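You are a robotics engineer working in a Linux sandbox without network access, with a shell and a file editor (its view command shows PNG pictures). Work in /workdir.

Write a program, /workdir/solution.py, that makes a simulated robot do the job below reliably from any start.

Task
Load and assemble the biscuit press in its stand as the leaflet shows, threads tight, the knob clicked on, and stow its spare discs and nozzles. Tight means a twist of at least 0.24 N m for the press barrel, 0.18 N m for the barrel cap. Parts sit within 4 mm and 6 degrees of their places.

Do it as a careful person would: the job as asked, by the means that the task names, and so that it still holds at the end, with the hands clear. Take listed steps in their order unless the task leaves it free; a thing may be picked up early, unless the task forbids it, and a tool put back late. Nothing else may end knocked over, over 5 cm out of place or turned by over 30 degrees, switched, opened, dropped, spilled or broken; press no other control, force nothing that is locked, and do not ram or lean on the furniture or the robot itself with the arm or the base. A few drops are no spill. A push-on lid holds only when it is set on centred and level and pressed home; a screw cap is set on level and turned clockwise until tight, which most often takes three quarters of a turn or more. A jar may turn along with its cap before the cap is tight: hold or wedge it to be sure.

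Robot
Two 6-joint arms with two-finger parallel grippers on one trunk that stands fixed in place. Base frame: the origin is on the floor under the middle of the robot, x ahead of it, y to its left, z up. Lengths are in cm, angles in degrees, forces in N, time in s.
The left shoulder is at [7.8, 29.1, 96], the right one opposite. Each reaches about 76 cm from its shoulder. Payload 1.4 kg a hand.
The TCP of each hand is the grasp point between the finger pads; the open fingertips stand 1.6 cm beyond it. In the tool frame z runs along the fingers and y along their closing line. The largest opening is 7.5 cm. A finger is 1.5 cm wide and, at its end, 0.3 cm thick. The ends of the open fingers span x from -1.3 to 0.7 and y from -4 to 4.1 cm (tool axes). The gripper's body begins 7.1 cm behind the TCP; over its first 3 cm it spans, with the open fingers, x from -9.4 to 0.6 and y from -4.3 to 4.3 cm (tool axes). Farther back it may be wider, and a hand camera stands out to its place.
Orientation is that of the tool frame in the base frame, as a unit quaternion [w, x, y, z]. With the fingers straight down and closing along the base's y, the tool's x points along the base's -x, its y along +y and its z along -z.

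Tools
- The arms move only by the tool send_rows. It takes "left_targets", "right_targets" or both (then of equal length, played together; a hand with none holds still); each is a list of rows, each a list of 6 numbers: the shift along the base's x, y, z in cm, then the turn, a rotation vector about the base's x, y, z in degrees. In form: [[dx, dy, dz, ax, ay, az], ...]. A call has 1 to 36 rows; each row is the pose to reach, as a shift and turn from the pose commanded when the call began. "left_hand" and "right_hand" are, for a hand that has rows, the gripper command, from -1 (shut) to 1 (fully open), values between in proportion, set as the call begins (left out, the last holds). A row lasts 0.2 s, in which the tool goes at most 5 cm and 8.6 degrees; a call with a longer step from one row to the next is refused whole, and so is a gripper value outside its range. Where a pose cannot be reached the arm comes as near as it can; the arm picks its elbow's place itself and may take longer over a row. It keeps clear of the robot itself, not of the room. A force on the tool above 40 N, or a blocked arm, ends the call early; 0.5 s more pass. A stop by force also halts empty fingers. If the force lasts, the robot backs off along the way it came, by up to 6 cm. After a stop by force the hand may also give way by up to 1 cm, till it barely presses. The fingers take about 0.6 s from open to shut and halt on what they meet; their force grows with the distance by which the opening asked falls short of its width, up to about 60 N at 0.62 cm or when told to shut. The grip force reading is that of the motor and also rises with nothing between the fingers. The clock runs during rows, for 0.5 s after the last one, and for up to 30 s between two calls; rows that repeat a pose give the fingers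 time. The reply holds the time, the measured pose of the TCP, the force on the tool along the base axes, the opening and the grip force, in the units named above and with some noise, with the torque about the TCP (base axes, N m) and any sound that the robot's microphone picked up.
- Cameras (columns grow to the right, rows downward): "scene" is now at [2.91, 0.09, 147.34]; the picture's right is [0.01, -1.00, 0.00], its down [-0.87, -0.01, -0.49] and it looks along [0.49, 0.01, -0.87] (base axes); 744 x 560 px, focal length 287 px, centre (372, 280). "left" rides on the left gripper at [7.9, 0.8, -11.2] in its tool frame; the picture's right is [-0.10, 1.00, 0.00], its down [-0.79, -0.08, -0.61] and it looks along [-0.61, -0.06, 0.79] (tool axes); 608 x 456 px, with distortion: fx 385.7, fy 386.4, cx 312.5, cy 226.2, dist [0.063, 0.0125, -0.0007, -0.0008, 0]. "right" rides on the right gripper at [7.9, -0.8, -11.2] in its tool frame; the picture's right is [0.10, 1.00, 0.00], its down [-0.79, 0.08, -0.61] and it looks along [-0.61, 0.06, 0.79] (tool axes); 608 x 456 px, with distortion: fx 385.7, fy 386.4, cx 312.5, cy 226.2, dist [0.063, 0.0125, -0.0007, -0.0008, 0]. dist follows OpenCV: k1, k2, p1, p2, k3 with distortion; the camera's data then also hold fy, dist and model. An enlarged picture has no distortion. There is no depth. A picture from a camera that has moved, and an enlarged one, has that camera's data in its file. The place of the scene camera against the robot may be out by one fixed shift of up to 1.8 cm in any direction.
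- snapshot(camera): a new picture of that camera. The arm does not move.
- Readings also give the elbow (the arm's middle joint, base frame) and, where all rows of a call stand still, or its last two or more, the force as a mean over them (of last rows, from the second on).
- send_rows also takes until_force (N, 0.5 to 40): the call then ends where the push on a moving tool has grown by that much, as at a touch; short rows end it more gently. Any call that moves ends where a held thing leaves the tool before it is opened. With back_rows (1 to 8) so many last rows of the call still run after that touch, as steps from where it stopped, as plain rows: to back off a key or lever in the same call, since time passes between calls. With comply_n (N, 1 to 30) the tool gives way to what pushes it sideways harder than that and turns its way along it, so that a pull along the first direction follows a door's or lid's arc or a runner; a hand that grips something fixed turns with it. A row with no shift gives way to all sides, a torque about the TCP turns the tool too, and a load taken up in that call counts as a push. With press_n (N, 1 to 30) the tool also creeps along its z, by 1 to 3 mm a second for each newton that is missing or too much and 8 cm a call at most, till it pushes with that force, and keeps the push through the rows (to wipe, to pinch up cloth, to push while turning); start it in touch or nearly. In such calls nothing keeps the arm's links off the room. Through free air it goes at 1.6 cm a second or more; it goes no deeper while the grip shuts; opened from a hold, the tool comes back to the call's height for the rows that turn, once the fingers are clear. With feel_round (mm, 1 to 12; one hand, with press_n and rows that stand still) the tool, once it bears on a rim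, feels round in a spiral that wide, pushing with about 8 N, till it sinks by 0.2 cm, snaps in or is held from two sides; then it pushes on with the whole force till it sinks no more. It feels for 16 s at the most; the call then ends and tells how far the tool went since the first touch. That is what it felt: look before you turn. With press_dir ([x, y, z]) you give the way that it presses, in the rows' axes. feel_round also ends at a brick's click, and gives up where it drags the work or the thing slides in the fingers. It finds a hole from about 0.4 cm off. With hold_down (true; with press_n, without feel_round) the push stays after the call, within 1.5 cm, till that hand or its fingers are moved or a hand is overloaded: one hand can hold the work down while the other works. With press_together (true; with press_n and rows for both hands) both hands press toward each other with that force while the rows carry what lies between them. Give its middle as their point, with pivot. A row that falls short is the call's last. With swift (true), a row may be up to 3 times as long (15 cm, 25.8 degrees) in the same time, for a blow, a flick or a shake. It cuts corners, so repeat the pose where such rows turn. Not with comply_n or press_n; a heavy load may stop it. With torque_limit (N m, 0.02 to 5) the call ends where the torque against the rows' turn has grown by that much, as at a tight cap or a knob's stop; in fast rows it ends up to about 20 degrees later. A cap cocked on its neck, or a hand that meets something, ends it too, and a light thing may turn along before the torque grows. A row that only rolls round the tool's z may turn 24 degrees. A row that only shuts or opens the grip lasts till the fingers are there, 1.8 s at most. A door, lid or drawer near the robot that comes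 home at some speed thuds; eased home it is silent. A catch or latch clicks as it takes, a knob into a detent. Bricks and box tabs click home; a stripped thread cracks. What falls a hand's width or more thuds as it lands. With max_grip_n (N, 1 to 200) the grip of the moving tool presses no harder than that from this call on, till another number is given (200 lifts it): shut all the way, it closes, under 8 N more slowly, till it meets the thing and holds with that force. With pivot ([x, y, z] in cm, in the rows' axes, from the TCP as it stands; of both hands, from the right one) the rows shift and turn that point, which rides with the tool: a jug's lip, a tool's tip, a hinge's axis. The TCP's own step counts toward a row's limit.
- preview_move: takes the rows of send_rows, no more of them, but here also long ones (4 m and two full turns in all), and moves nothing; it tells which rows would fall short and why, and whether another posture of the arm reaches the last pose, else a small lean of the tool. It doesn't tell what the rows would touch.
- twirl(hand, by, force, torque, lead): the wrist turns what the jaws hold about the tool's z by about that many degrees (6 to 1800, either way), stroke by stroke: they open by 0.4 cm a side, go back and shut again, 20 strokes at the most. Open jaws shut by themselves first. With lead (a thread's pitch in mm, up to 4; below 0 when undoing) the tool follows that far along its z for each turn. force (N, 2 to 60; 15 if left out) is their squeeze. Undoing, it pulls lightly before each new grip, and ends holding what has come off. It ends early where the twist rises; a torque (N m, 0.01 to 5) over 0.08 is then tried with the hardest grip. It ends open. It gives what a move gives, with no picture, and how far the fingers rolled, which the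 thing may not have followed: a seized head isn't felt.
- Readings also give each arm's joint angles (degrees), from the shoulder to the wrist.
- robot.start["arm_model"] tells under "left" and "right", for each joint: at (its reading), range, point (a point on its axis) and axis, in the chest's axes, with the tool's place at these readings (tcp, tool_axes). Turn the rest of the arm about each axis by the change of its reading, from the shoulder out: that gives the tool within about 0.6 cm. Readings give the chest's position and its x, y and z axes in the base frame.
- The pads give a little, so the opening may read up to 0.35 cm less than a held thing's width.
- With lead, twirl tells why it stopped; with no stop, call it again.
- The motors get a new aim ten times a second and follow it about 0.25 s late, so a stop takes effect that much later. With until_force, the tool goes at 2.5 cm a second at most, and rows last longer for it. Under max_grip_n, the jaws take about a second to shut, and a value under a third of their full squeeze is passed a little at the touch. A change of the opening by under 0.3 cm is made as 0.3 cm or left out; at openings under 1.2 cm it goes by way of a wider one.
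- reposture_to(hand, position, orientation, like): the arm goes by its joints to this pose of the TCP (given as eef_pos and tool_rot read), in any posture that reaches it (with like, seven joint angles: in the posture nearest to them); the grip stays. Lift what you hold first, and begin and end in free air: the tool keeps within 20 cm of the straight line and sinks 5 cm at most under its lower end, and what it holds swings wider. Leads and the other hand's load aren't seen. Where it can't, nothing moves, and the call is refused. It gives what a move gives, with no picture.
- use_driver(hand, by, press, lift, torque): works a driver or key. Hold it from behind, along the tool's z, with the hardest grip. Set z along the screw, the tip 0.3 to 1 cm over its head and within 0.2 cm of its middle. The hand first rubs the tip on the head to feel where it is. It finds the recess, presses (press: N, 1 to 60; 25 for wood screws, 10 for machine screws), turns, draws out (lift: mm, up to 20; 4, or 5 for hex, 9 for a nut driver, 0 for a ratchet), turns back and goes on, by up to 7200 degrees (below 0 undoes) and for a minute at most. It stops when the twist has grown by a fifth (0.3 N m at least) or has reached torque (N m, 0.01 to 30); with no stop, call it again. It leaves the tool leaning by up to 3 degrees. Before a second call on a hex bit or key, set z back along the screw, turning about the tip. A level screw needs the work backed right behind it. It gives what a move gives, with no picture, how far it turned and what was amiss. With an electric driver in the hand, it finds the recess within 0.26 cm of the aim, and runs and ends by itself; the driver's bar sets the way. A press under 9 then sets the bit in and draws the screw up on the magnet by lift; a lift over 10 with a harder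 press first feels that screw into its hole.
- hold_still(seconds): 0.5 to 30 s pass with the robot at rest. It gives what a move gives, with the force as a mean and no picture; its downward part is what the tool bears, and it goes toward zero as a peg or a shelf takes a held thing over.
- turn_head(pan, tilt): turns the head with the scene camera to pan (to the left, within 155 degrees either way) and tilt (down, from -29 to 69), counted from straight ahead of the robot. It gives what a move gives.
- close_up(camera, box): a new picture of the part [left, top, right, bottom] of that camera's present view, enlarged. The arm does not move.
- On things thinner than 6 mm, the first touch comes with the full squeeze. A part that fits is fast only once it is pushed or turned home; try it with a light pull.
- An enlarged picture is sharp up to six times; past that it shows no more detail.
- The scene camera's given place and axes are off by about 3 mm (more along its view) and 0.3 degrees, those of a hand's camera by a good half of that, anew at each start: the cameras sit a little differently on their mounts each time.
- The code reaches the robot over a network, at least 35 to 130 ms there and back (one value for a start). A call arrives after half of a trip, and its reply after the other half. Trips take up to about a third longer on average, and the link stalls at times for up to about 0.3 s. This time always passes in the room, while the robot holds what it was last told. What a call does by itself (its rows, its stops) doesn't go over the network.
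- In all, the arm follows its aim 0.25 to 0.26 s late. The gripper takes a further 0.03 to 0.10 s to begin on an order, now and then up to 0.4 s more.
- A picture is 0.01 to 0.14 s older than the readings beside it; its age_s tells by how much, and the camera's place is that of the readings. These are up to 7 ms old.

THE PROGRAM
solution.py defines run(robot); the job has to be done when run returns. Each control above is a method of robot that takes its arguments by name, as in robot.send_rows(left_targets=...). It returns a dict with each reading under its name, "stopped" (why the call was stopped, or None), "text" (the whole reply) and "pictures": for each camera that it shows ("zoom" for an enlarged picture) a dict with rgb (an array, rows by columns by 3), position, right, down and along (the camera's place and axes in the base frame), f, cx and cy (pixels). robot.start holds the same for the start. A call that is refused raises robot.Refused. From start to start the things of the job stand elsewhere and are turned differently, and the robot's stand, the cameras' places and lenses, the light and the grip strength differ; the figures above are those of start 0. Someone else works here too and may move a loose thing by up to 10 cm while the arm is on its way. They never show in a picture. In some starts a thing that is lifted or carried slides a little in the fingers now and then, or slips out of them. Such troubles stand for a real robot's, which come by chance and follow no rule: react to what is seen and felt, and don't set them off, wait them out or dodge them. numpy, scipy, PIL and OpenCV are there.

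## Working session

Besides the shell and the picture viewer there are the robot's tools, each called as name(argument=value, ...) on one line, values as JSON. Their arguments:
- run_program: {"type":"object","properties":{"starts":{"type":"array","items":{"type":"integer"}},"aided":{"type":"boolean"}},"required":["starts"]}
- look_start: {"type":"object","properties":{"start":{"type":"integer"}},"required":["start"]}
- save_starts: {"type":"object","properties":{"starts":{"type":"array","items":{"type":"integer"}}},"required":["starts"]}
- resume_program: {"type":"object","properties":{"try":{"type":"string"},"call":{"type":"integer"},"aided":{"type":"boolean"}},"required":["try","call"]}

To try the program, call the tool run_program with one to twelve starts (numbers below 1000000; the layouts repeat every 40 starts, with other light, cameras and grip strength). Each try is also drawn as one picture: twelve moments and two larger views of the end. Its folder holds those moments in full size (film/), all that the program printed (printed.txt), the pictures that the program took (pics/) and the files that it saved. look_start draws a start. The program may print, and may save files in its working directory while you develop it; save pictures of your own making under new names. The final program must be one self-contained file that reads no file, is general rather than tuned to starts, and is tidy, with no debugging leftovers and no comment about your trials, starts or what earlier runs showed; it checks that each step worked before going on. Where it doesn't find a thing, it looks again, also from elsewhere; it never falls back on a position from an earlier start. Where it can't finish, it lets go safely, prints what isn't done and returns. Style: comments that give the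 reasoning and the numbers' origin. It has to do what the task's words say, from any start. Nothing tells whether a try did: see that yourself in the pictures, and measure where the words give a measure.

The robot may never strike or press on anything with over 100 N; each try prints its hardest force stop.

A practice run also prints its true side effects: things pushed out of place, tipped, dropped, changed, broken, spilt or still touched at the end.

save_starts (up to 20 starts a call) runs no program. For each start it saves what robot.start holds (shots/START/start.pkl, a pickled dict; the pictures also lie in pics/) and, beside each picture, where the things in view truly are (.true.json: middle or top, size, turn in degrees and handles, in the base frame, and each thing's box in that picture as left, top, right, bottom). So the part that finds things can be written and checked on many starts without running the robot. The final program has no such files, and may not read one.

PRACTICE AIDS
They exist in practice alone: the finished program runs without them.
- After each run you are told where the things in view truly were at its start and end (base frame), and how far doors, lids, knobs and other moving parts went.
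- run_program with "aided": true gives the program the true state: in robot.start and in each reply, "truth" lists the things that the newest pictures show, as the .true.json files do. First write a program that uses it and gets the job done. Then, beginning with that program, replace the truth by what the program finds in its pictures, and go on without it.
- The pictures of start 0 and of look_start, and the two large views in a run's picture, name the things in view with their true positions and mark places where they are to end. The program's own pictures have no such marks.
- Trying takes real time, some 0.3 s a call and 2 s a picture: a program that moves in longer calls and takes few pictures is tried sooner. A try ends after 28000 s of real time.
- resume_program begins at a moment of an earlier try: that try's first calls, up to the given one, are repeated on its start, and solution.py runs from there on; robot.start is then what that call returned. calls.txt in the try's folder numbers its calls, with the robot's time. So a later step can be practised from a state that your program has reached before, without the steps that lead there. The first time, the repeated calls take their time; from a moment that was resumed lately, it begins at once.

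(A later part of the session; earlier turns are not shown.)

```bash
cd /workdir && cat src/e_arm.py src/f_plan.py
```

```text
# ---------------------------------------------------------------------------
# Arms. Moves are planned in joint angles, because the joints' friction and the
# errors of their readings both belong to single joints.
# ---------------------------------------------------------------------------

# Link lengths and joint ranges as robot.start["arm_model"] gives them.
UPPER_ARM, FOREARM, WRIST, HAND = 26.4, np.array([24.5, 0, 6]), 7.4, np.array([4.4, 0, 16.63])
LOWEST = np.array([-148, -88, 2, -88, 2, -118.0])
HIGHEST = np.array([173, 118, 175, 88, 178, 118.0])
DOWN = np.diag([-1.0, 1, -1])
PARKED = np.array([-45, 0, 95, 80, 90, 0.0])    # swung outward, clear of the head camera's view of the table
# Friction makes each joint stop this many degrees short of its aim, moving up and moving down.
DRAG = np.array([[0.35, 1.55, 0.75, 1.2, 1.05, 0.85], [0.35, 1.75, 1.45, 1.15, 1.05, 0.85]])
STIFFNESS = np.array([1.4, 1.4, 1.4, 0.42, 0.175, 0.175])       # N m for each degree that a joint trails its aim
FULL_OPENING = 7.5
TIP = np.array([0, 0, 1.6])     # midway between the fingertips' ends, in the tool frame


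class Failure(Exception):
    """A step did not work out."""


class Stopped(Failure):
    """The robot ended a move early."""


class Link:
    """The robot, with its latest readings at hand."""

    def __init__(self, robot):
        self.robot, self.reading = robot, dict(robot.start)

    def call(self, control, **arguments):
        try:
            reply = getattr(self.robot, control)(**arguments)
        except self.robot.Refused as refusal:
            raise Failure(f"the robot refused a call: {refusal}") from refusal
        self.reading.update(reply)
        return reply


class Arm:
    def __init__(self, link, name):
        self.link, self.name, self.side = link, name, 1 if name == "right" else -1
        self.base = np.array(link.reading["chest position"]) + (6, -30 * self.side, 0)
        self.aim, self.drag = self.joints, DRAG.copy()
        shot, q = link.reading["pictures"][name], self.read("tool_rot")
        self.mount = inv(pose(self.read("eef_pos"), Rotation.from_quat(np.roll(q, -1)).as_matrix())) @ camera_pose(shot)
        self.mount_doubt = spread(0.16, 0.15)
        # What the readings miss: an offset for each joint, a shift of the whole arm against the
        # head camera, and a small remainder that holds only near the posture of the last picture.
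        self.error = np.zeros(15)
        self.doubt = np.diag(np.r_[[2.5] * 6, [1.0] * 3, [0.15] * 3, [0.3] * 3] ** 2)
        self.looked_from = self.joints
        self.calibrated = False
        self.load, self.hold = None, None       # the part in the hand, and its pose in the tool frame
        self.taken_from, self.held_width = None, 0.0

    def read(self, key):
        return np.array(self.link.reading[f"{self.name}_{key}"], float)

    @property
    def joints(self):
        return np.delete(self.read("joint angles"), 2)

    @property
    def opening(self):
        return float(self.read("opening"))

    def chain(self, q):
        """Elbow, wrist and tool pose for joint angles (or an array of them), taken at face value."""
        q0, q1, q2, q3, q4, q5 = np.moveaxis(q, -1, 0)
        turret = about(2, self.side * q0)
        elbow = self.base + turret @ (2 * X) + turret @ about(1, q1) @ (UPPER_ARM * Z)
        wrist = elbow + turret @ about(1, q1 + q2 - 90) @ FOREARM
        pitch = turret @ about(1, q1 + q2 + q3 - 180)
        R = pitch @ about(0, self.side * (90 - q4)) @ about(2, -self.side * q5) @ DOWN
        return elbow, wrist, pose(wrist - pitch @ (WRIST * Z) + R @ HAND, R)

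    def tool(self, q=None, error=None):
        """Where the tool truly is at these readings."""
        q, error = self.joints if q is None else q, self.error if error is None else error
        return nudged(self.chain(q + error[:6])[2], np.r_[error[6:9], 0, 0, 0] + error[9:])

    def solve(self, T):
        """The readings at which the tool truly is at T (NaN out of reach); undoes tool()."""
        T = nudged(T, -np.r_[self.error[6:9], 0, 0, 0] - self.error[9:])
        x, y, z = np.moveaxis(T[..., :3, 3] - T[..., :3, :3] @ HAND - self.base, -1, 0)
        azimuth = np.degrees(np.arctan2(y, x))
        M = about(2, -azimuth) @ T[..., :3, :3] @ DOWN
        pitch, roll = np.arctan2(M[..., 0, 2], M[..., 2, 2]), np.arctan2(M[..., 1, 0], M[..., 1, 1])
        out, up = np.hypot(x, y) - 2 + WRIST * np.sin(pitch), z + WRIST * np.cos(pitch)
        span, forearm = np.hypot(out, up), norm(FOREARM)
        with np.errstate(invalid="ignore"):
            q1 = np.arctan2(out, up) - np.arccos((UPPER_ARM ** 2 + span ** 2 - forearm ** 2) / (2 * UPPER_ARM * span))
            q2 = np.arccos((span ** 2 - UPPER_ARM ** 2 - forearm ** 2) / (2 * UPPER_ARM * forearm))
        q2 = q2 + np.arctan2(FOREARM[2], FOREARM[0])
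        q4 = np.pi / 2 + self.side * np.arcsin(np.clip(M[..., 1, 2], -1, 1))
        q = [self.side * np.radians(azimuth), q1, q2, pitch + np.pi - q1 - q2, q4, -self.side * roll]
        return np.degrees(np.stack(q, -1)) - self.error[:6]

    # -- learning the errors from pictures --

    def camera(self):
        """The hand camera's pose, its covariance, and how the pose depends on the errors."""
        kept = np.exp(-norm((self.joints - self.looked_from) / (40, 40, 40, 60, 60, 120)))
        fade = np.r_[np.ones(9), np.full(6, kept)]
        self.error, self.doubt = self.error * fade, self.doubt * np.outer(fade, fade)
        self.doubt[9:, 9:] += spread(0.15, 0.3) * (1 - kept ** 2) + spread(0.02, 0.04)
        self.looked_from = self.joints
        T = self.tool() @ self.mount
        H = np.array([step_between(T, self.tool(error=self.error + 0.01 * e) @ self.mount) for e in np.eye(15)]).T * 100
        return T, H @ self.doubt @ H.T, H

    def learn(self, expected, found, found_covariance):
        T, covariance, H = expected
        gain = self.doubt @ H.T @ np.linalg.inv(covariance)
        self.error = self.error + gain @ step_between(T, found)
        self.doubt = self.doubt - gain @ (covariance - found_covariance) @ gain.T

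    # -- moving --

    def play(self, aims, opening=None, **options):
        """Sends joint aims as rows, with more rows between them where a step would be too long."""
        if opening is not None:
            options[f"{self.name}_hand"] = float(np.clip(2 * opening / FULL_OPENING - 1, -1, 1))
        rows, last = [], self.aim
        for aim in aims:
            tenths = self.chain(np.linspace(last, aim, 11))[2]
            steps = np.array([step_between(a, b) for a, b in zip(tenths, tenths[1:])]) * 10
            count = int(max(norm(steps[:, :3], axis=1).max() / 4.5, norm(steps[:, 3:], axis=1).max() / 8)) + 1
            rows += list(np.linspace(last, aim, count + 1)[1:])
            last = aim
        for first in range(0, len(rows), 36):
            start, batch = self.chain(self.aim)[2], np.array(rows[first:first + 36])
            targets = [step_between(start, T).tolist() for T in self.chain(batch)[2]]
            reply = self.link.call("send_rows", **{f"{self.name}_targets": targets}, **options)
            self.aim = batch[-1]
            if reply["stopped"]:
                self.reset_aim()
                raise Stopped(f"the {self.name} arm was stopped: {reply['stopped']}")
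        return reply

    def reset_aim(self):
        """Rows count from the commanded pose, which a stop leaves a little uncertain; this commands a known one."""
        self.aim = self.joints
        T = self.chain(self.aim)[2]
        with suppress(Failure):
            self.link.call("reposture_to", hand=self.name, position=T[:3, 3].tolist(), like=self.read("joint angles").tolist(),
                           orientation=np.roll(Rotation.from_matrix(T[:3, :3]).as_quat(), 1).tolist())

    def lead(self, direction):
        """How far ahead of the joints the aim has to be for them to move that way."""
        return np.where(direction > 0, self.drag[0], self.drag[1]) * np.sign(direction)

    def rest(self, q):
        """The aim in the middle of the friction's dead band, where the joints stick firmly at q."""
        return q + (self.drag[0] - self.drag[1]) / 2

    def strain(self, q, force):
        """How far the aim has to lie beyond the joint angles q for the TCP to push with a force."""
        levers = np.degrees(self.chain(q + 0.01 * np.eye(6))[2][:, :3, 3] - self.chain(q)[2][:3, 3])       # in metres
        return levers @ force / STIFFNESS

    def bear_down(self, path, force, **options):
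        """Takes the joints from the first point of a path through the others, pushing straight down, and keeps the push."""
        aims = [q + self.lead(np.sign(q - before)) + self.strain(q, -force * Z) for before, q in zip(path, path[1:])]
        return self.play(aims + aims[-1:] * 2, **options)

    def follow(self, path, free=True, **options):
        """Takes the joints through a path, each led by its drag in the direction that it moves.
        Where the way is free, what the joints miss at its end corrects the drag for the next move."""
        aims, at, way = [], self.joints, np.zeros(6)
        for q in path:
            moving = np.abs(q - at) > 0.06
            way = np.where(moving, np.sign(q - at), way)
            lead = np.where(way == 0, self.rest(np.zeros(6)), self.lead(way))
            if not aims:
                aims.append(at + lead)
            at = np.where(moving, q, at)
            aims.append(at + lead)
        reply = self.play(aims + [aims[-1]] * 2 + [self.rest(at)], **options)
        if free:
            short = np.clip((at - self.joints) * way, -0.4, 0.4)
            self.drag = np.clip(self.drag + 0.6 * short * np.array([way > 0, way < 0]), 0.4 * DRAG, 1.3 * DRAG + 0.3)
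        return reply

    def line(self, T, pitch=1.5, **options):
        """Takes the tool straight to T, by pitch (cm) a row."""
        start = self.tool()
        step = step_between(start, T)
        count = int(max(norm(step[:3]) / pitch, norm(step[3:]) / 5)) + 1
        path = self.solve(np.array([nudged(start, step * (k + 1) / count) for k in range(count)]))
        if np.isnan(path).any():
            raise Failure(f"the {self.name} arm cannot reach that far")
        return self.follow(path, **options)

    def by_wrist(self, q, point, goal):
        """q with the two wrist joints changed so that a point of the tool comes over goal."""
        def place(joints):
            return apply(self.tool(joints), point)[:2]
        J = np.array([place(q + e) - place(q) for e in np.eye(6)[3:5]]).T
        return q + np.r_[0, 0, 0, np.linalg.solve(J.T @ J + 0.002 * np.eye(2), J.T @ (goal[:2] - place(q))), 0]

    def settle(self, T, point=TIP, tolerance=(0.06, 0.12)):
        """Creeps up on T until a point of the tool is within tolerance, sideways and in height. The big joints
        move in jerks of a millimetre or two, so the last bit is left to the wrist."""
        goal = apply(T, point)
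        for _ in range(7):
            miss = goal - apply(self.tool(), point)
            if norm(miss[:2]) > 0.3 or abs(miss[2]) > tolerance[1] or norm(step_between(self.tool(), T)[3:]) > 1.2:
                self.line(T)
            elif norm(miss[:2]) > tolerance[0]:
                self.follow([self.by_wrist(self.joints, point, goal)])
            else:
                return
        if norm(goal - apply(self.tool(), point)) > 0.8:
            self.reset_aim()
            raise Failure(f"the {self.name} hand does not get where it should")

    def set_fingers(self, opening, force=200):
        self.play([self.aim] * (7 if opening == 0 else 3), opening, max_grip_n=force)

# ---------------------------------------------------------------------------
# Planning: how to hold a part, and how to get there without touching anything.
# ---------------------------------------------------------------------------

# Balls (x, y, z, radius) that cover the hand in the tool frame, with a margin on all but the fingers.
FINGER_BALLS = np.array([(0.55, 0.14, 1.45, 0.16), (-0.6, 0.14, 1.45, 0.16), (0.45, 0.2, 0.6, 0.25), (-1.2, 0.2, 0.6, 0.25),
                         (0.35, 0.3, -0.6, 0.35), (-2.0, 0.3, -0.6, 0.35), (0.1, 0.7, -2.4, 0.7), (-2.8, 0.6, -2.4, 0.7),
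                         (-0.3, 1.1, -4.8, 1.1), (-2.4, 1.0, -4.8, 1.1), (-4.5, 0.9, -4.8, 1.1)])
HAND_BALLS = np.array([(x, y, -8.9, 2.6) for x in (-7.7, -4.4, -1.1) for y in (-2.8, 0, 2.8)]
                      + [(x, y, -7.4, 1.0) for x in (-9.2, 0.4) for y in (-4.2, 4.2)]
                      + [(-4.4, 0, -13, 4.5), (-4.4, 0, -18, 5.0), (8.7, 0, -12.3, 3.4), (5.2, 0, -13, 1.8), (2, 0, -13.3, 1.8)])
# The room that the robot keeps round the hand against its own body, as preview_move shows it.
GUARD_BALLS = np.array([(-1, 0, -6, 9.3), (-4.1, 0, -11.3, 11.6), (8.3, 0, -12, 4.8)])
LEAN = 0.5      # the leaflets lean back by this much for each cm of height


def hand_balls(opening):
    fingers = FINGER_BALLS + (0, opening / 2, 0, 0)
    return np.vstack([fingers, fingers * (1, -1, 1, 1), HAND_BALLS])


def load_balls(part, hold):
    """Balls round the corners of a part that sits at pose hold in the tool frame."""
    corners = np.vstack([solid.corners[::2] for solid in part.solids] + [Z * part.height / 2])
    return np.c_[apply(hold, corners), np.full(len(corners), 0.05)]


def arm_balls(arm, q, balls):
    """Centres and radii of the hand's balls and of three round the forearm, at each set of joint angles."""
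    elbow, wrist, _ = arm.chain(q + arm.error[:6])
    links = np.stack([wrist + share * (elbow - wrist) for share in (0, 0.3, 0.6)], 1) + arm.error[6:9]
    centres = np.concatenate([apply(arm.tool(q), balls[:, :3]), links], 1)
    return centres.reshape(-1, 3), np.tile(np.r_[balls[:, 3], 5.5, 5, 5], len(q))


def gaps_to(body, centres, radii):
    """How far each ball is from a body; only roughly if that is more than 3 cm."""
    local = apply(inv(body.pose), centres)
    gaps = norm(np.maximum(np.maximum(body.corners.min(0) - local, local - body.corners.max(0)), 0), axis=1) - radii
    near = np.flatnonzero(gaps < 3)
    if len(near):
        exact = np.min([(local[near] @ s.planes[:, :3].T - s.planes[:, 3]).max(1) for s in body.solids], axis=0)
        gaps[near] = np.maximum(exact - radii[near], np.where(gaps[near] > -radii[near], gaps[near], -np.inf))
    return gaps


class Room:
    """Everything a hand has to keep clear of."""
    CELL, CORNER, SHAPE = 0.5, np.array([5.0, -75.0]), (190, 320)       # a map of the table top

    def __init__(self, parts):
        self.parts, self.table = parts, None
        self.backdrop = np.full(self.SHAPE, 50.0)       # distance to the foot of the leaflets and the wall
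        self.bare = np.zeros(self.SHAPE)                # distance to the nearest spot that is not bare table
        self.busy = {}                                  # balls round an arm that stays at its work, by arm

    def look_up(self, chart, xy):
        cells = ((xy - self.CORNER) / self.CELL + 0.5).astype(int)
        return chart[np.clip(cells[..., 0], 0, self.SHAPE[0] - 1), np.clip(cells[..., 1], 0, self.SHAPE[1] - 1)]

    def bodies(self, *left_out):
        return [p for p in self.parts.values() if p.pose is not None and not p.held and p not in left_out]

    def clearance(self, arm, q, balls, bodies):
        """The least gap between the arm, at each set of joint angles, and the room."""
        centres, radii = arm_balls(arm, q, balls)
        height = centres[:, 2] - self.table
        gaps = np.minimum(height, self.look_up(self.backdrop, centres[:, :2] - np.outer(LEAN * height, (1, 0)))) - radii
        for body in bodies:
            gaps = np.minimum(gaps, gaps_to(body, centres, radii))
        for other in self.busy.keys() - {arm}:
            gaps = np.minimum(gaps, (cdist(centres, self.busy[other][0]) - self.busy[other][1]).min(1) - radii)
        gaps = gaps.reshape(len(q), -1).min(1)
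        # The robot refuses rows that come near its own mounting plate, and judges that by its readings.
        own = apply(arm.chain(q)[2], GUARD_BALLS[:, :3]) - arm.base
        to_plate = np.hypot(np.maximum(own[..., 0] - 8, 0), own[..., 2] + 10)
        to_turret = np.hypot(np.maximum(norm(own[..., :2], axis=-1) - 5, 0), np.maximum(np.abs(own[..., 2] + 5) - 2, 0))
        return np.minimum(gaps, (np.minimum(to_plate, to_turret) - GUARD_BALLS[:, 3]).min(1) * 3)

    def cost(self, arm, poses, balls, bodies, margin=0.6):
        """How awkward each tool pose is: inf if out of reach or colliding, else from 0 up."""
        q = arm.solve(poses.reshape(-1, 4, 4))
        slack = np.nan_to_num(np.minimum(q - LOWEST, HIGHEST - q), nan=-1.0)
        slack[:, 2] -= 22       # near full stretch the elbow has to turn far for the smallest move
        cost, fine = np.full(len(q), np.inf), slack.min(1) > 3
        if fine.any():
            gap = self.clearance(arm, q[fine], balls, bodies)
            low = apply(poses.reshape(-1, 4, 4)[fine], HAND_BALLS[:, :3])[..., 2] - HAND_BALLS[:, 3] - self.table
            cost[fine] = (np.where(gap > 0, 0, np.inf) + (np.clip(1 - gap / margin, 0, 1)) ** 2
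                          + np.clip(1 - low.min(1) / 4, 0, 1) * 2      # things of other jobs are up to 4 cm high
                          + (np.clip(1 - slack[fine] / (15, 15, 30, 12, 15, 15), 0, 1) ** 2).sum(1) * 2)
        return cost.reshape(poses.shape[:-2])

    def route(self, arm, goal, balls, bodies):
        """Joint angles that lead to goal clear of the room: straight, or over one or two points higher up."""
        start, scale = arm.joints, np.array([1, 1, 0.8, 0.5, 0.4, 0.25])
        at_ends = self.clearance(arm, np.array([start, goal]), balls, bodies)

        def passable(points):
            q = np.vstack([np.linspace(a, b, int(np.abs((b - a) * scale).max() / 1.5) + 2) for a, b in zip(points, points[1:])])
            way = np.r_[0, np.cumsum(norm(np.diff(arm.chain(q)[2][:, :3, 3], axis=0), axis=1))]
            needed = np.minimum(1.5, np.minimum(at_ends[0] + 0.25 * way, at_ends[1] + 0.25 * (way[-1] - way)) - 0.2)
            return (self.clearance(arm, q, balls, bodies) > needed).all()

        if passable([start, goal]):
            return [goal]
        random = np.random.default_rng(0)
        for size in (0.5, 1, 2):
            shares = random.uniform(-0.1, 1.1, (60, 1)).clip(0, 1)
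            vias = start + shares * (goal - start) + size * random.normal((0, -10, -2, 4, 0, 0), (7, 8, 10, 12, 8, 14), (60, 6))
            vias = np.vstack([vias] + [arm.solve(lifted(arm.tool(q), size * h)) for q in (start, goal) for h in (4, 7, 10)])
            vias = vias[((vias > LOWEST + (2, 2, 22, 2, 2, 2)) & (vias < HIGHEST - 2)).all(1)]
            vias = vias[self.clearance(arm, vias, balls, bodies) > 1.5] if len(vias) else vias
            firsts = [v for v in vias if passable([start, v, v])]
            options = [[v] for v in firsts] + [[v, w] for v in firsts[-12:] for w in vias[-12:]]
            options.sort(key=lambda o: norm(np.diff([start, *o, goal], axis=0) * scale, axis=1).sum() + 10 * len(o))
            for option in options:
                if passable([start, *option, goal]):
                    return [*option, goal]
        return None


def rim_grips(part, tilts):
    """Tool poses in a part's frame that close across its axis, tilted about the closing line from
    straight down its axis. Returns them with a cost that prefers deep and upright grips."""
    grips, costs = [], []
    for share in (1, 0.6, 0.3) if part.reach > 0.5 else (1,):
        R = about(2, 90) @ about(1, np.asarray(tilts, float)) @ DOWN        # closing along x, across the ring's flats
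        # The pads widen backward, so the middle of a deep grip lies behind the TCP.
        grips.append(pose(Z * part.grip + R @ (np.array([0.3, 0, 1]) * part.reach * share - TIP), R))
        costs.append(3 * (1 - share) + (np.asarray(tilts) / 22.0) ** 2)
    return np.concatenate(grips), np.concatenate(costs)


def face_grips():
    """Tool poses in a disc's frame that pinch it by its faces, the tips 0.3 cm short of its centre."""
    R = np.array([about(1, -90) @ about(2, turn) for turn in (90, -90)])
    return pose(Z * 0.2 - R @ (TIP + 0.3 * Z), R), np.zeros(2)


def likenesses(part):
    """The turns after which a part is the same: about its axis and, if it is two-sided, end over end."""
    spins = upright((0, 0, 0), np.arange(0, 360, part.period or 10))
    return np.concatenate([spins, spins @ pose(Z * part.height, about(0, 180))]) if part.two_sided else spins
```

```bash
cd /workdir && cat src/g_survey.py src/h_world.py
```

```text
# ---------------------------------------------------------------------------
# Finding things: the head camera maps the table, the hand cameras look closely.
# ---------------------------------------------------------------------------

FOUND = 0.42            # a fit with a lower score shows something else
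TRACKED = 0.22          # the same for a fit that begins close to where the thing has to be
USUAL_TABLE = 73.0      # only where the search begins: the stand's apparent size gives the true height


def lying(shift, turn=10.0, lean=0.3):
    """Covariance of a thing on a level top: free to slide and turn, not to rise."""
    return spread((shift, shift, 0.03 + 0.02 * lean), (lean, lean, turn))


def neighbours(picture, body, bodies):
    """Those bodies that may hide this one in the picture or border on it."""
    def cone(b):
        to_middle = apply(b.pose, b.corners.mean(0)) - picture.pose[:3, 3]
        return to_middle, np.degrees(norm(np.ptp(b.corners, axis=0)) / 2 / norm(to_middle))
    direction, width = cone(body)
    return [b for b in bodies if b is not body and (b.held or angle(cone(b)[0], direction) < width + cone(b)[1] + 4)]


def covered_by(picture, bodies, margin):
    """Mask of the pixels that show these bodies, grown by margin pixels."""
    mask = np.zeros(picture.size[::-1], np.uint8)
    for body in bodies:
        for solid in body.solids:
            corners = apply(inv(picture.pose) @ body.pose, solid.corners)
            if corners[:, 2].max() > 1:
                cv2.fillConvexPoly(mask, cv2.convexHull(picture.project(corners).clip(-3000, 3000).astype(np.int32)), 1)
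    return cv2.dilate(mask, np.ones((2 * margin + 1,) * 2, np.uint8)) > 0


def search(picture, part, rests, room, bodies, tries=4):
    """Fits of a part in each of its resting poses at the spots of its colour."""
    columns, rows = np.meshgrid(*[np.arange(0, n, 4) for n in picture.size])
    grid = np.stack([columns, rows], -1)
    ground = picture.at_height(grid, room.table + 0.7 * part.mark).reshape(*rows.shape, 3)
    taken = covered_by(picture, [b for b in bodies if b.held or b.colour == part.colour or part.colour == "steel"], 3)
    free = (room.look_up(room.backdrop, ground[..., :2]) > 0) & ~taken[rows, columns]
    size = min(part.radius, 4.5) * picture.focal[0] / 4 / np.median(norm(ground - picture.pose[:3, 3], axis=2))
    heat = picture.likeness(part.colour)
    if part.colour == "steel":      # it mirrors the table, so only its edges amid bare table give it away
        amid = cv2.blur(picture.likeness("table"), (int(20 * size) + 1,) * 2)
        heat = heat * np.clip(np.hypot(*np.gradient(picture.light)) * 25 - 0.4, 0, 1) * amid ** 2
    if part.colour == "white":
        heat = heat * np.clip(picture.light * 5 - 0.4, 0, 1)
    heat, fits = cv2.GaussianBlur(cv2.blur(heat, (4, 4))[rows, columns] * free, (0, 0), 0.75 * size), []
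    for _ in range(tries):
        peak = np.unravel_index(heat.argmax(), heat.shape)
        if heat[peak] < 0.02:
            break
        heat[norm(grid - grid[peak], axis=2) < 4 * 1.8 * size] = 0
        trials = []
        for rest in rests:
            level = abs(rest[2, 2]) > 0.999
            spot = picture.at_height(grid[peak], room.table + apply(rest, Z * part.mark)[2])[0]
            for yaw in np.arange(0, max(part.period, 1) if level else 360, 10 if level else 15):
                body = Body(part.solids, upright((*spot[:2], room.table), yaw) @ rest)
                trials.append(Fit(picture, body, lying(3, 10, 0.3 if level else 3), neighbours(picture, body, bodies))
                              .slide(min(0.6 * part.radius, 2.2) + 0.6))
        fits += [fit.refine() for fit in sorted(trials, key=lambda f: -f.score)[:3] if fit.score > 0.2]
    return fits


def merit(fit):
    """How surely a fit shows a part: well borne out, wholly in view, and amid bare table."""
    in_view = fit.framed ** 2 * min(fit.seen / (2 * np.ptp(fit.body.corners, axis=0).max()), 1)
    return fit.score * in_view * min(0.4 + fit.colour_share(-1), 1)


def chart_table(room, picture, bodies):
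    """Marks from an overview where the table is bare, and where it ends at a leaflet or the wall."""
    cells = np.stack(np.meshgrid(*map(np.arange, room.SHAPE), indexing="ij"), -1) * room.CELL + room.CORNER
    pixels = picture.pixel(np.c_[cells.reshape(-1, 2), np.full(cells[..., 0].size, room.table)]).reshape(cells.shape)
    top = ((norm(picture.hue, axis=2) < 0.1) & (picture.light > -0.7)).astype(np.float32)
    top = cv2.morphologyEx((sample(top, pixels) > 0.5).astype(np.uint8), cv2.MORPH_OPEN, np.ones((3, 5), np.uint8))
    top |= sample(covered_by(picture, bodies, 4).astype(np.float32), pixels) > 0.5
    top = cv2.morphologyEx(top, cv2.MORPH_CLOSE, np.ones((7, 7), np.uint8))
    _, labels, stats, _ = cv2.connectedComponentsWithStats(top)
    top = labels == 1 + stats[1:, cv2.CC_STAT_AREA].argmax()
    in_front = np.maximum.accumulate(top[::-1], axis=0)[::-1] | ~top.any(0)
    room.bare = distance_transform_edt(top) * room.CELL
    room.backdrop = distance_transform_edt(in_front, (0.89, 1)) * room.CELL


class World:
    """What is known of the room, and the looks and free moves that keep it up to date."""

    def __init__(self, robot):
        self.link, self.parts = Link(robot), make_parts()
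        self.arms = [Arm(self.link, name) for name in ("left", "right")]
        self.room, self.stand, self.hues = Room(self.parts), self.parts["stand"], {}

    def picture(self, camera, box=None):
        if box is None:
            shot = self.link.call("snapshot", camera=camera)["pictures"][camera]
        else:
            shot = self.link.call("close_up", camera=camera, box=[float(edge) for edge in box])["pictures"]["zoom"]
        picture = Picture(shot, self.hues.get(camera))
        self.hues.setdefault(camera, picture.table_hue)
        return picture

    # -- the head camera --

    def enlarged(self, centre, half):
        """The head camera's close-up of the table within half (cm, along x and y) of a point."""
        view = self.overview
        corners = view.pixel([(centre[0] + i * half[0], centre[1] + j * half[1], self.room.table) for i in (-1, 1) for j in (-1, 1)])
        size = np.minimum(max(np.ptp(corners, axis=0) / (4, 3)) * np.array([4, 3]), view.size)
        low = np.clip((corners.min(0) + corners.max(0) - size) / 2, 0, view.size - size)
        return self.picture("scene", [*low, *(low + size)])

    def tiles(self):
        """Close-ups of all that the arms can reach: 15 to 75 cm ahead and some 50 cm to either side."""
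        return [self.enlarged((x, y), (21, 31)) for x in (33, 58) for y in (-20, 26)]

    def spot(self, pictures, part, rests, others=()):
        """Searches pictures for a part. Returns the best fit if that is good enough to take its pose from."""
        bodies = self.room.bodies(part) + list(others)
        best = max((fit for picture in pictures for fit in search(picture, part, rests, self.room, bodies)), key=merit, default=None)
        if best and merit(best) > FOUND:
            part.pose = best.pose
            return best
        return None

    def spot_discs(self, picture):
        """The discs start on the drying block: one flat on its pedestal, two on edge in its slots."""
        rack = self.parts["drying block"]
        places = [pose((*PEDESTAL, 2.2))] + [on_edge(*slot, 1.2) for slot in BLOCK_SLOTS]
        discs = [part for part in self.parts.values() if part.carrier is rack]

        def fits(turn):
            turned_rack = Body(rack.solids, rack.pose @ upright((0, 0, 0), turn))
            return turned_rack.pose, [max((Fit(picture, Body(disc.solids, turned_rack.pose @ place), lying(0.4, 2, 2), [turned_rack])
                                           .slide(0.8).refine() for place in places), key=lambda f: f.score) for disc in discs]

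        rack.pose, found = max(fits(0), fits(180), key=lambda option: sum(fit.score for fit in option[1]))
        for disc, fit in zip(discs, found):
            disc.pose = fit.pose if fit.score > TRACKED else None

    def spot_missing(self, pictures, others=()):
        """Searches for all things not yet found, lying as they are laid out for the job."""
        for part in self.parts.values():
            if part.pose is None and part.laid_out is not None:
                fit = self.spot(pictures, part, [part.laid_out], others)
                if fit and part.name == "drying block":
                    self.spot_discs(fit.picture)
                if fit and part.name == "dough" and part.carrier:
                    part.carrier.pose = part.pose @ inv(part.laid_out)

    def survey(self):
        """Finds the table and the parts with the head camera, the arms swung out of its way."""
        room = self.room
        for arm in self.arms:
            arm.follow(np.linspace(arm.joints, PARKED, 4)[1:])
        self.link.call("turn_head", pan=0, tilt=58)
        self.overview, room.table = self.picture("scene"), USUAL_TABLE
        chart_table(room, self.overview, [])
        tiles = self.tiles()
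        fit = self.spot(tiles, self.stand, [pose()])
        if not fit:
            raise Failure("the stand is not in sight")
        fit = Fit(fit.picture, self.stand, spread(3, (0.2, 0.2, 3)), []).refine()
        self.stand.pose, room.table = upright(fit.pose[:3, 3], heading(fit.pose[:3, 0])), fit.pose[2, 3]
        self.spot_missing(tiles)
        chart_table(room, self.overview, room.bodies())

    def look_round(self):
        """Checks with the head camera where the loose things are, and searches for those that are gone."""
        for arm in self.arms:
            self.park(arm)
        tiles = self.tiles()
        for part in self.room.bodies():
            if part.seat is None and part.name != "saucer" and part.carrier is not self.parts["drying block"]:
                others = self.room.bodies(part)
                best = max((Fit(tile, part, lying(0.7, 5), neighbours(tile, part, others)).slide(1.0).refine() for tile in tiles), key=merit)
                part.pose = best.pose if merit(best) > FOUND else None
                if part.pose is not None and part.name == "drying block":
                    self.spot_discs(best.picture)
        self.spot_missing(tiles)
        if self.stand.pose is None:
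            raise Failure("the stand is not in sight")
        self.move_with_stand()
        return tiles

    def find(self, part):
        """Searches for a part however it lies: with the head camera, then with the hands' cameras from nearer by."""
        rests = resting_poses(part)

        def found(pictures, others=()):
            if others:
                self.spot_missing(pictures, others)
            if part.pose is None and self.spot(pictures, part, rests, others):
                part.carrier = None
            return part.pose is not None

        if found(self.look_round()):
            return
        for arm in self.arms:
            for x, y in ((24, 4), (24, 22), (38, 34), (42, 18), (42, 2), (58, 6), (58, 26)):
                for picture in self.views(arm, np.array([x, -arm.side * y, self.room.table]), 34, 1):
                    picture.pose = arm.tool() @ arm.mount
                    if found([picture], self.in_view(arm)[-1:]):
                        return
        raise Failure(f"the {part.name} is nowhere to be seen")

    # -- free moves --

    def balls(self, arm):
        hand = hand_balls(arm.opening)
        return np.vstack([hand, load_balls(arm.load, arm.hold)]) if arm.load else hand

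    def go(self, arm, q):
        path = None if np.isnan(q).any() else self.room.route(arm, q, self.balls(arm), self.room.bodies())
        if path is None:
            raise Failure(f"no clear way for the {arm.name} arm")
        arm.follow(path)

    def park(self, arm):
        if arm not in self.room.busy and np.abs(arm.joints - PARKED).max() > 3:
            self.go(arm, PARKED)

    def bring(self, arm, T):
        """Takes a hand to T, the other arm out of the way first."""
        self.park(self.arms[arm is self.arms[0]])
        if norm(step_between(arm.tool(), T)) > 0.1:
            self.go(arm, arm.solve(T))

    # -- the hand cameras --

    def in_view(self, arm):
        """All that a hand's camera may see, its own fingers and their load included."""
        if arm.load:
            arm.load.pose = arm.tool() @ arm.hold
        hand = Body(finger_solids(arm.opening), arm.tool(), held=True)
        return self.room.bodies() + [hand] + [arm.load] * bool(arm.load)

    def sight(self, arm, picture, part, covariance, reach):
        """Fits a part that stands in the room, and corrects both its pose and the arm's errors by that."""
        expected = arm.camera()
        picture.pose = expected[0]
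        fit = Fit(picture, part, covariance, neighbours(picture, part, self.in_view(arm)), expected[1]).slide(reach).refine()
        if fit.score < TRACKED or fit.seen < min(2 * part.radius, 8):
            return False
        arm.learn(expected, fit.camera, fit.camera_covariance)
        picture.pose = arm.tool() @ arm.mount
        part.pose = picture.pose @ inv(fit.camera) @ fit.pose
        return True

    def sight_stand(self, arm, picture, shift=0.1, reach=1.0):
        found = self.sight(arm, picture, self.stand, spread((shift, shift, 0.01), (0.01, 0.01, 4 * shift)), reach)
        self.move_with_stand()
        return found

    def sight_work(self, arm, part):
        """Takes a look at the stand or, where that is out of view, at a part that sits in it."""
        picture = self.picture(arm.name)
        if not self.sight_stand(arm, picture):
            before = part.pose
            self.sight(arm, picture, part, spread((0.1, 0.1, 0.3), 0.3), 0.6)
            self.stand.pose = pose((part.pose - before)[:3, 3]) @ self.stand.pose
            self.move_with_stand()

    def move_with_stand(self):
        self.stand.pose = upright((*self.stand.pose[:2, 3], self.room.table), heading(self.stand.pose[:3, 0]))
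        for part in self.parts.values():
            if part.seat is not None:
                part.pose = self.stand.pose @ part.seat

    def sight_load(self, arm, picture):
        """Measures how the load sits in the hand. It can slide and pivot between the pads, but hardly across them."""
        picture.pose, axes = arm.tool() @ arm.mount, block_diag(*[arm.tool()[:3, :3]] * 2)
        others = neighbours(picture, arm.load, self.in_view(arm))
        fit = Fit(picture, arm.load, axes @ spread((0.3, 0.2, 0.15), (1, 3, 2)) @ axes.T, others).slide(0.6).refine()
        if fit.score > TRACKED:
            arm.hold, arm.load.pose = inv(arm.tool()) @ fit.pose, fit.pose
        return fit.score > TRACKED

    def sight_fingers(self, arm, picture):
        """The camera sits some 2 mm from its given place on the hand; the fingers in its picture show how."""
        picture.pose = arm.mount
        fit = Fit(picture, Body(finger_solids(arm.opening), pose()), EXACT, [], arm.mount_doubt).slide(0.6).refine()
        if fit.score > FOUND:
            arm.mount, arm.mount_doubt = fit.camera, fit.camera_covariance + spread(0.02, 0.02)

    def views(self, arm, point, distance, count):
        """Takes the hand's camera to so many viewpoints in turn, each from another side, and yields their pictures of a point."""
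        R = (about(2, np.arange(0, 360, 15))[:, None] @ about(1, np.array([-30, -15, 0, 15, 30])) @ DOWN).reshape(-1, 3, 3)
        sights = arm.mount[:3, 3] + distance * unit(np.array([-0.45, 0, 0.9]))      # between the fingers, ahead of their tips
        tools = pose(point - R @ sights, R)
        steep = angle_from_down(R @ unit(sights - arm.mount[:3, 3]))
        costs = self.room.cost(arm, tools, hand_balls(FULL_OPENING), self.room.bodies(), 5) * 3 + ((steep - 25) / 20) ** 2
        for _ in range(count if np.isfinite(costs.min()) else 0):
            best = tools[costs.argmin()]
            costs += [4 * np.exp(-(norm(step_between(best, T)[3:]) / 50) ** 2) for T in tools]
            self.bring(arm, best)
            yield self.picture(arm.name)

    def look_out(self, arm, tool, seat, part=None):
        """A pose near tool from which the hand's camera sees the stand around a seat, and the top of a part in it."""
        marks = [apply(self.stand.pose, ring_points(3.4, BOARD + 0.7, 12, seat[:2, 3]))]
        if part:
            marks.append(apply(part.pose, part.corners[part.corners[:, 2] > part.height - 0.05][::2]))
        riders = [(b.solids, inv(arm.tool() @ arm.mount) @ b.pose) for b in self.in_view(arm) if b.held]
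        back = unit(tool[:3, 0] * (1, 1, 0))
        shifts = np.array([a * back + b * np.cross(Z, back) for a in (0, -2, -4, 3, 6, 9, 12, 16) for b in (0, -3.5, 3.5)])
        tools = pose(shifts) @ tool
        costs = 0.02 * norm(shifts, axis=1) + 0.02 * self.room.cost(arm, tools, self.balls(arm), self.room.bodies())
        for k in np.flatnonzero(np.isfinite(costs)):
            view = inv(tools[k] @ arm.mount)
            placed = riders + [(b.solids, view @ b.pose) for b in self.room.bodies() if b.name != "barrel"]
            for points in (apply(view, mark) for mark in marks):
                framed = (np.abs(points[:, :2]) < points[:, 2:] * (0.72, 0.52)).all(1)
                costs[k] -= min((framed & (cast(placed, unit(points))[0] > norm(points, axis=1) - 0.4)).mean(), 0.45)
        return tools[costs.argmin()]

    def calibrate(self, arm):
        """Once for each arm: looks at the stand from two postures, which shows most of what the joint readings miss."""
        if arm.calibrated:
            return
        seen = 0
        for picture in self.views(arm, self.stand.middle, 30, 5):
            self.sight_fingers(arm, picture)
            seen += self.sight_stand(arm, picture, 0.02, 1.5 if seen else 6)
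            if seen == 2:
                break
        arm.calibrated = seen > 0
```

```bash
cd /workdir && cat src/i_handle.py
```

```text
# ---------------------------------------------------------------------------
# Handling: picking a part up, and setting it down or into its place.
# ---------------------------------------------------------------------------

HOVER = 4.0     # a hand stops this far above its work to look


class Grasp:
    """One way to move a part: the arm, the tool's pose in the part's frame, the opening that the part
    asks for, and the part's pose where it is let go."""

    def __init__(self, arm, grip, width, target, cost):
        self.arm, self.grip, self.width, self.target, self.cost = arm, grip, width, target, cost


class Handler(World):
    def grip_costs(self, arm, poses, grips, opening, rise, bodies):
        """What each grip costs on a part at each pose, there and on the way up from there."""
        tools, balls = poses[:, None] @ grips, hand_balls(opening)
        costs = self.room.cost(arm, tools, balls, bodies)
        for height in (1.5, rise):
            fine = np.isfinite(costs)
            if fine.any():
                costs[fine] += 0.4 * self.room.cost(arm, lifted(tools[fine], height), balls, bodies)
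        return costs

    def plan(self, part, source, targets, rise, tilt=45, by_faces=False, target_costs=0.0):
        """The best grasp that takes a part from the source pose to one of the targets, or None.
        The part's symmetry leaves the hand's direction free at either end, so each is chosen by itself."""
        grips, costs = face_grips() if by_faces else rim_grips(part, np.arange(-tilt, tilt + 1, 7.5))
        width, alike = part.height if by_faces else part.width, likenesses(part)
        sources, ends = source @ alike, (np.array(targets)[:, None] @ alike).reshape(-1, 4, 4)
        best, others = None, self.room.bodies(part)
        for arm in self.arms:
            take = self.grip_costs(arm, sources, grips, min(width + 2, FULL_OPENING), HOVER + 1, others + [Body(part.solids, source)])
            usable = np.isfinite(take).any(0)
            if not usable.any():
                continue
            put = self.grip_costs(arm, ends, grips[usable], width + 0.8, rise, others)
            put += np.repeat(np.broadcast_to(target_costs, len(targets)), len(alike))[:, None]
            total = costs[usable] + take[:, usable].min(0) + put.min(0)
            k = total.argmin()
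            if np.isfinite(total[k]) and (best is None or total[k] < best.cost):
                turn = alike[take[:, usable][:, k].argmin()]
                best = Grasp(arm, turn @ grips[usable][k], width, ends[put[:, k].argmin()] @ inv(turn), total[k])
        return best

    def free_spots(self, part):
        """Upright poses on bare table, well apart from each other and from all things."""
        room = self.room
        xy = np.stack(np.meshgrid(np.arange(24, 62, 2.0), np.arange(-36, 42, 2.0)), -1).reshape(-1, 2)
        points = np.c_[xy, np.full(len(xy), room.table + 0.3)]
        space = np.min([gaps_to(body, points, np.zeros(len(xy))) for body in room.bodies(part)] + [room.look_up(room.bare, xy)], axis=0)
        worth = np.minimum(space - part.radius, 5) - 0.06 * norm(xy - (part.middle + self.stand.middle)[:2] / 2, axis=1)
        worth[space < part.radius + 1.2] = -np.inf
        spots = []
        while len(spots) < 14 and np.isfinite(worth.max()):
            spots.append(pose((*xy[worth.argmax()], room.table)))
            worth[norm(xy - spots[-1][:2, 3], axis=1) < 7] = -np.inf
        return spots

    def stage(self, part, target, rise):
        """Stands a part upright on a free spot from which a hand can take it on to the target."""
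        spots = self.free_spots(part)
        onward = [self.plan(part, spot, [target], rise) for spot in spots]
        grasp = self.plan(part, part.pose, spots, HOVER, 75, target_costs=[g.cost if g else np.inf for g in onward])
        if grasp is None:
            raise Failure(f"no hand can take the {part.name} where it lies")
        self.pick(part, grasp)
        self.set_down(grasp.arm, grasp.target)

    def set_down(self, arm, target):
        part = arm.load
        self.bring(arm, lifted(target, 2.5) @ inv(arm.hold))
        self.sight_load(arm, self.picture(arm.name))
        arm.settle(lifted(target, 0.8) @ inv(arm.hold), tolerance=(0.15, 0.4))
        self.lower(arm, lifted(target, -0.3) @ inv(arm.hold))
        self.release(arm, arm.opening + 1.6, HOVER)
        part.pose = pose((*part.pose[:2, 3], target[2, 3]), target[:3, :3])

    def sight_loose(self, arm, picture, part, shift, reach):
        """Fits a part that stands free; whatever it stands on is taken to have moved with it."""
        before = part.pose
        found = self.sight(arm, picture, part, lying(shift, 8, 0.3 if part.tilt < 5 else 2), reach)
        for other in self.room.bodies(part):
            if part.carrier and part.carrier in (other, other.carrier):
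                other.pose = pose((part.pose - before)[:3, 3] * (1, 1, 0)) @ other.pose
        return found

    def pick(self, part, grasp):
        arm = grasp.arm
        self.calibrate(arm)
        arm.set_fingers(min(grasp.width + 2, FULL_OPENING))

        def hover_and_look(shift, reach):
            self.bring(arm, lifted(part.pose @ grasp.grip, HOVER + 1))
            return self.sight_loose(arm, self.picture(arm.name), part, shift, reach)

        too_flat = angle_from_down((part.pose @ grasp.grip @ arm.mount)[:3, 2]) > 55       # no view to measure by
        if too_flat or not hover_and_look(1.0, 2.5):
            if not any(self.sight_loose(arm, picture, part, 1.0, 2.5) for picture in self.views(arm, part.middle, 24, 2)):
                raise Failure(f"the {part.name} is not where it was")
            hover_and_look(0.3, 0.8)
        arm.settle(lifted(part.pose @ grasp.grip, 2.5), tolerance=(0.15, 0.4))
        arm.line(part.pose @ grasp.grip, 0.6)
        self.sight_loose(arm, self.picture(arm.name), part, 0.3, 0.8)
        arm.settle(part.pose @ grasp.grip, tolerance=(0.1, 0.15))
        arm.set_fingers(0, part.squeeze)
        if not -min(part.give, grasp.width / 2) < arm.opening - grasp.width < 0.3:
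            raise Failure(f"the fingers did not close on the {part.name}")
        # The pads centre the part between them.
        arm.hold = inv(arm.tool()) @ part.pose
        arm.hold[1, 3] -= apply(arm.hold, Z * part.grip)[1]
        arm.load, arm.taken_from, arm.held_width = part, part.pose, arm.opening
        part.held, part.seat, part.carrier, part.laid_out = True, None, None, None
        arm.line(lifted(arm.tool(), HOVER), 0.8)

    def release(self, arm, opening, rise):
        part = arm.load
        part.pose, part.held, arm.load = arm.tool() @ arm.hold, False, None
        arm.set_fingers(min(opening, FULL_OPENING), part.squeeze)
        arm.line(lifted(arm.tool(), rise), 0.8)

    def lower(self, arm, tool, rim=0.0, hop=0.07):
        """Lowers the hand in short steps until it is at the pose tool or bears on something, and returns
        the height that is left. Above a rim of the given height the wrist keeps the load over its goal.
        Should it hang on that rim, it hops along a spiral: sliding would only drag the loose work along."""
        foot = arm.hold[:3, 3] if arm.load else TIP
        goal, hops, stuck, lowest = apply(tool, foot), 0, 0, np.inf
        while True:
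            height = apply(arm.tool(), foot)[2] - goal[2]
            stuck, lowest = (0, height) if height < lowest - 0.1 else (stuck + 1, lowest)
            inside = height < rim - 0.6 or height < 0.3
            if height < 0.05 or stuck > 1 and (inside or rim < 0.5 or hops == 6):
                return height
            rise = -min(0.5 if inside else 0.3, height + 0.1) - 0.3 * stuck      # a stuck joint needs a longer pull
            if stuck > 1:
                hops, lowest, rise = hops + 1, np.inf, 0.5
            wander = about(2, 137.5 * hops) @ X * hop * np.sqrt(hops)      # spread evenly, like seeds in a sunflower
            if inside:
                arm.line(pose(wander + Z * (height + rise)) @ tool, 0.25, free=False)
            else:
                arm.follow([arm.by_wrist(arm.solve(lifted(arm.tool(), rise)), foot, goal + wander)], free=False)

    def aim(self, arm, seat, height, receiver):
        """Brings the load over its seat at a height, correcting by what the hand's camera sees of both.
        Returns the pose that it is to be lowered to."""
        part = arm.load
        self.bring(arm, self.look_out(arm, lifted(self.stand.pose @ seat, height + 1.5) @ inv(arm.hold), seat, receiver))
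        received = receiver is None
        for look in range(4):
            picture = self.picture(arm.name)
            if not self.sight_stand(arm, picture) and not look:
                raise Failure("the stand is not where it was")
            if receiver:
                if self.sight(arm, picture, receiver, spread((0.05, 0.05, 0.03), (0.8, 0.8, 1) if receiver.name == "plunger" else 0.3), 0.4):
                    receiver.seat, received = inv(self.stand.pose) @ receiver.pose, True
                seat = pose(np.r_[apply(receiver.seat, Z * receiver.height)[:2], seat[2, 3]], seat[:3, :3])
            self.sight_load(arm, picture)
            target = self.stand.pose @ seat
            miss = part.pose[:3, 3] - lifted(target, height)[:3, 3]
            if norm(miss[:2]) > 1.5:
                arm.line(lifted(target, height + 1) @ inv(arm.hold))
            arm.settle(lifted(target, height) @ inv(arm.hold), apply(arm.hold, np.zeros(3)), (0.1, 0.3))
            if look and norm(miss) < 0.5:
                break
        if not received:
            raise Failure(f"the {receiver.name} is not seen in its place")
        return target
```

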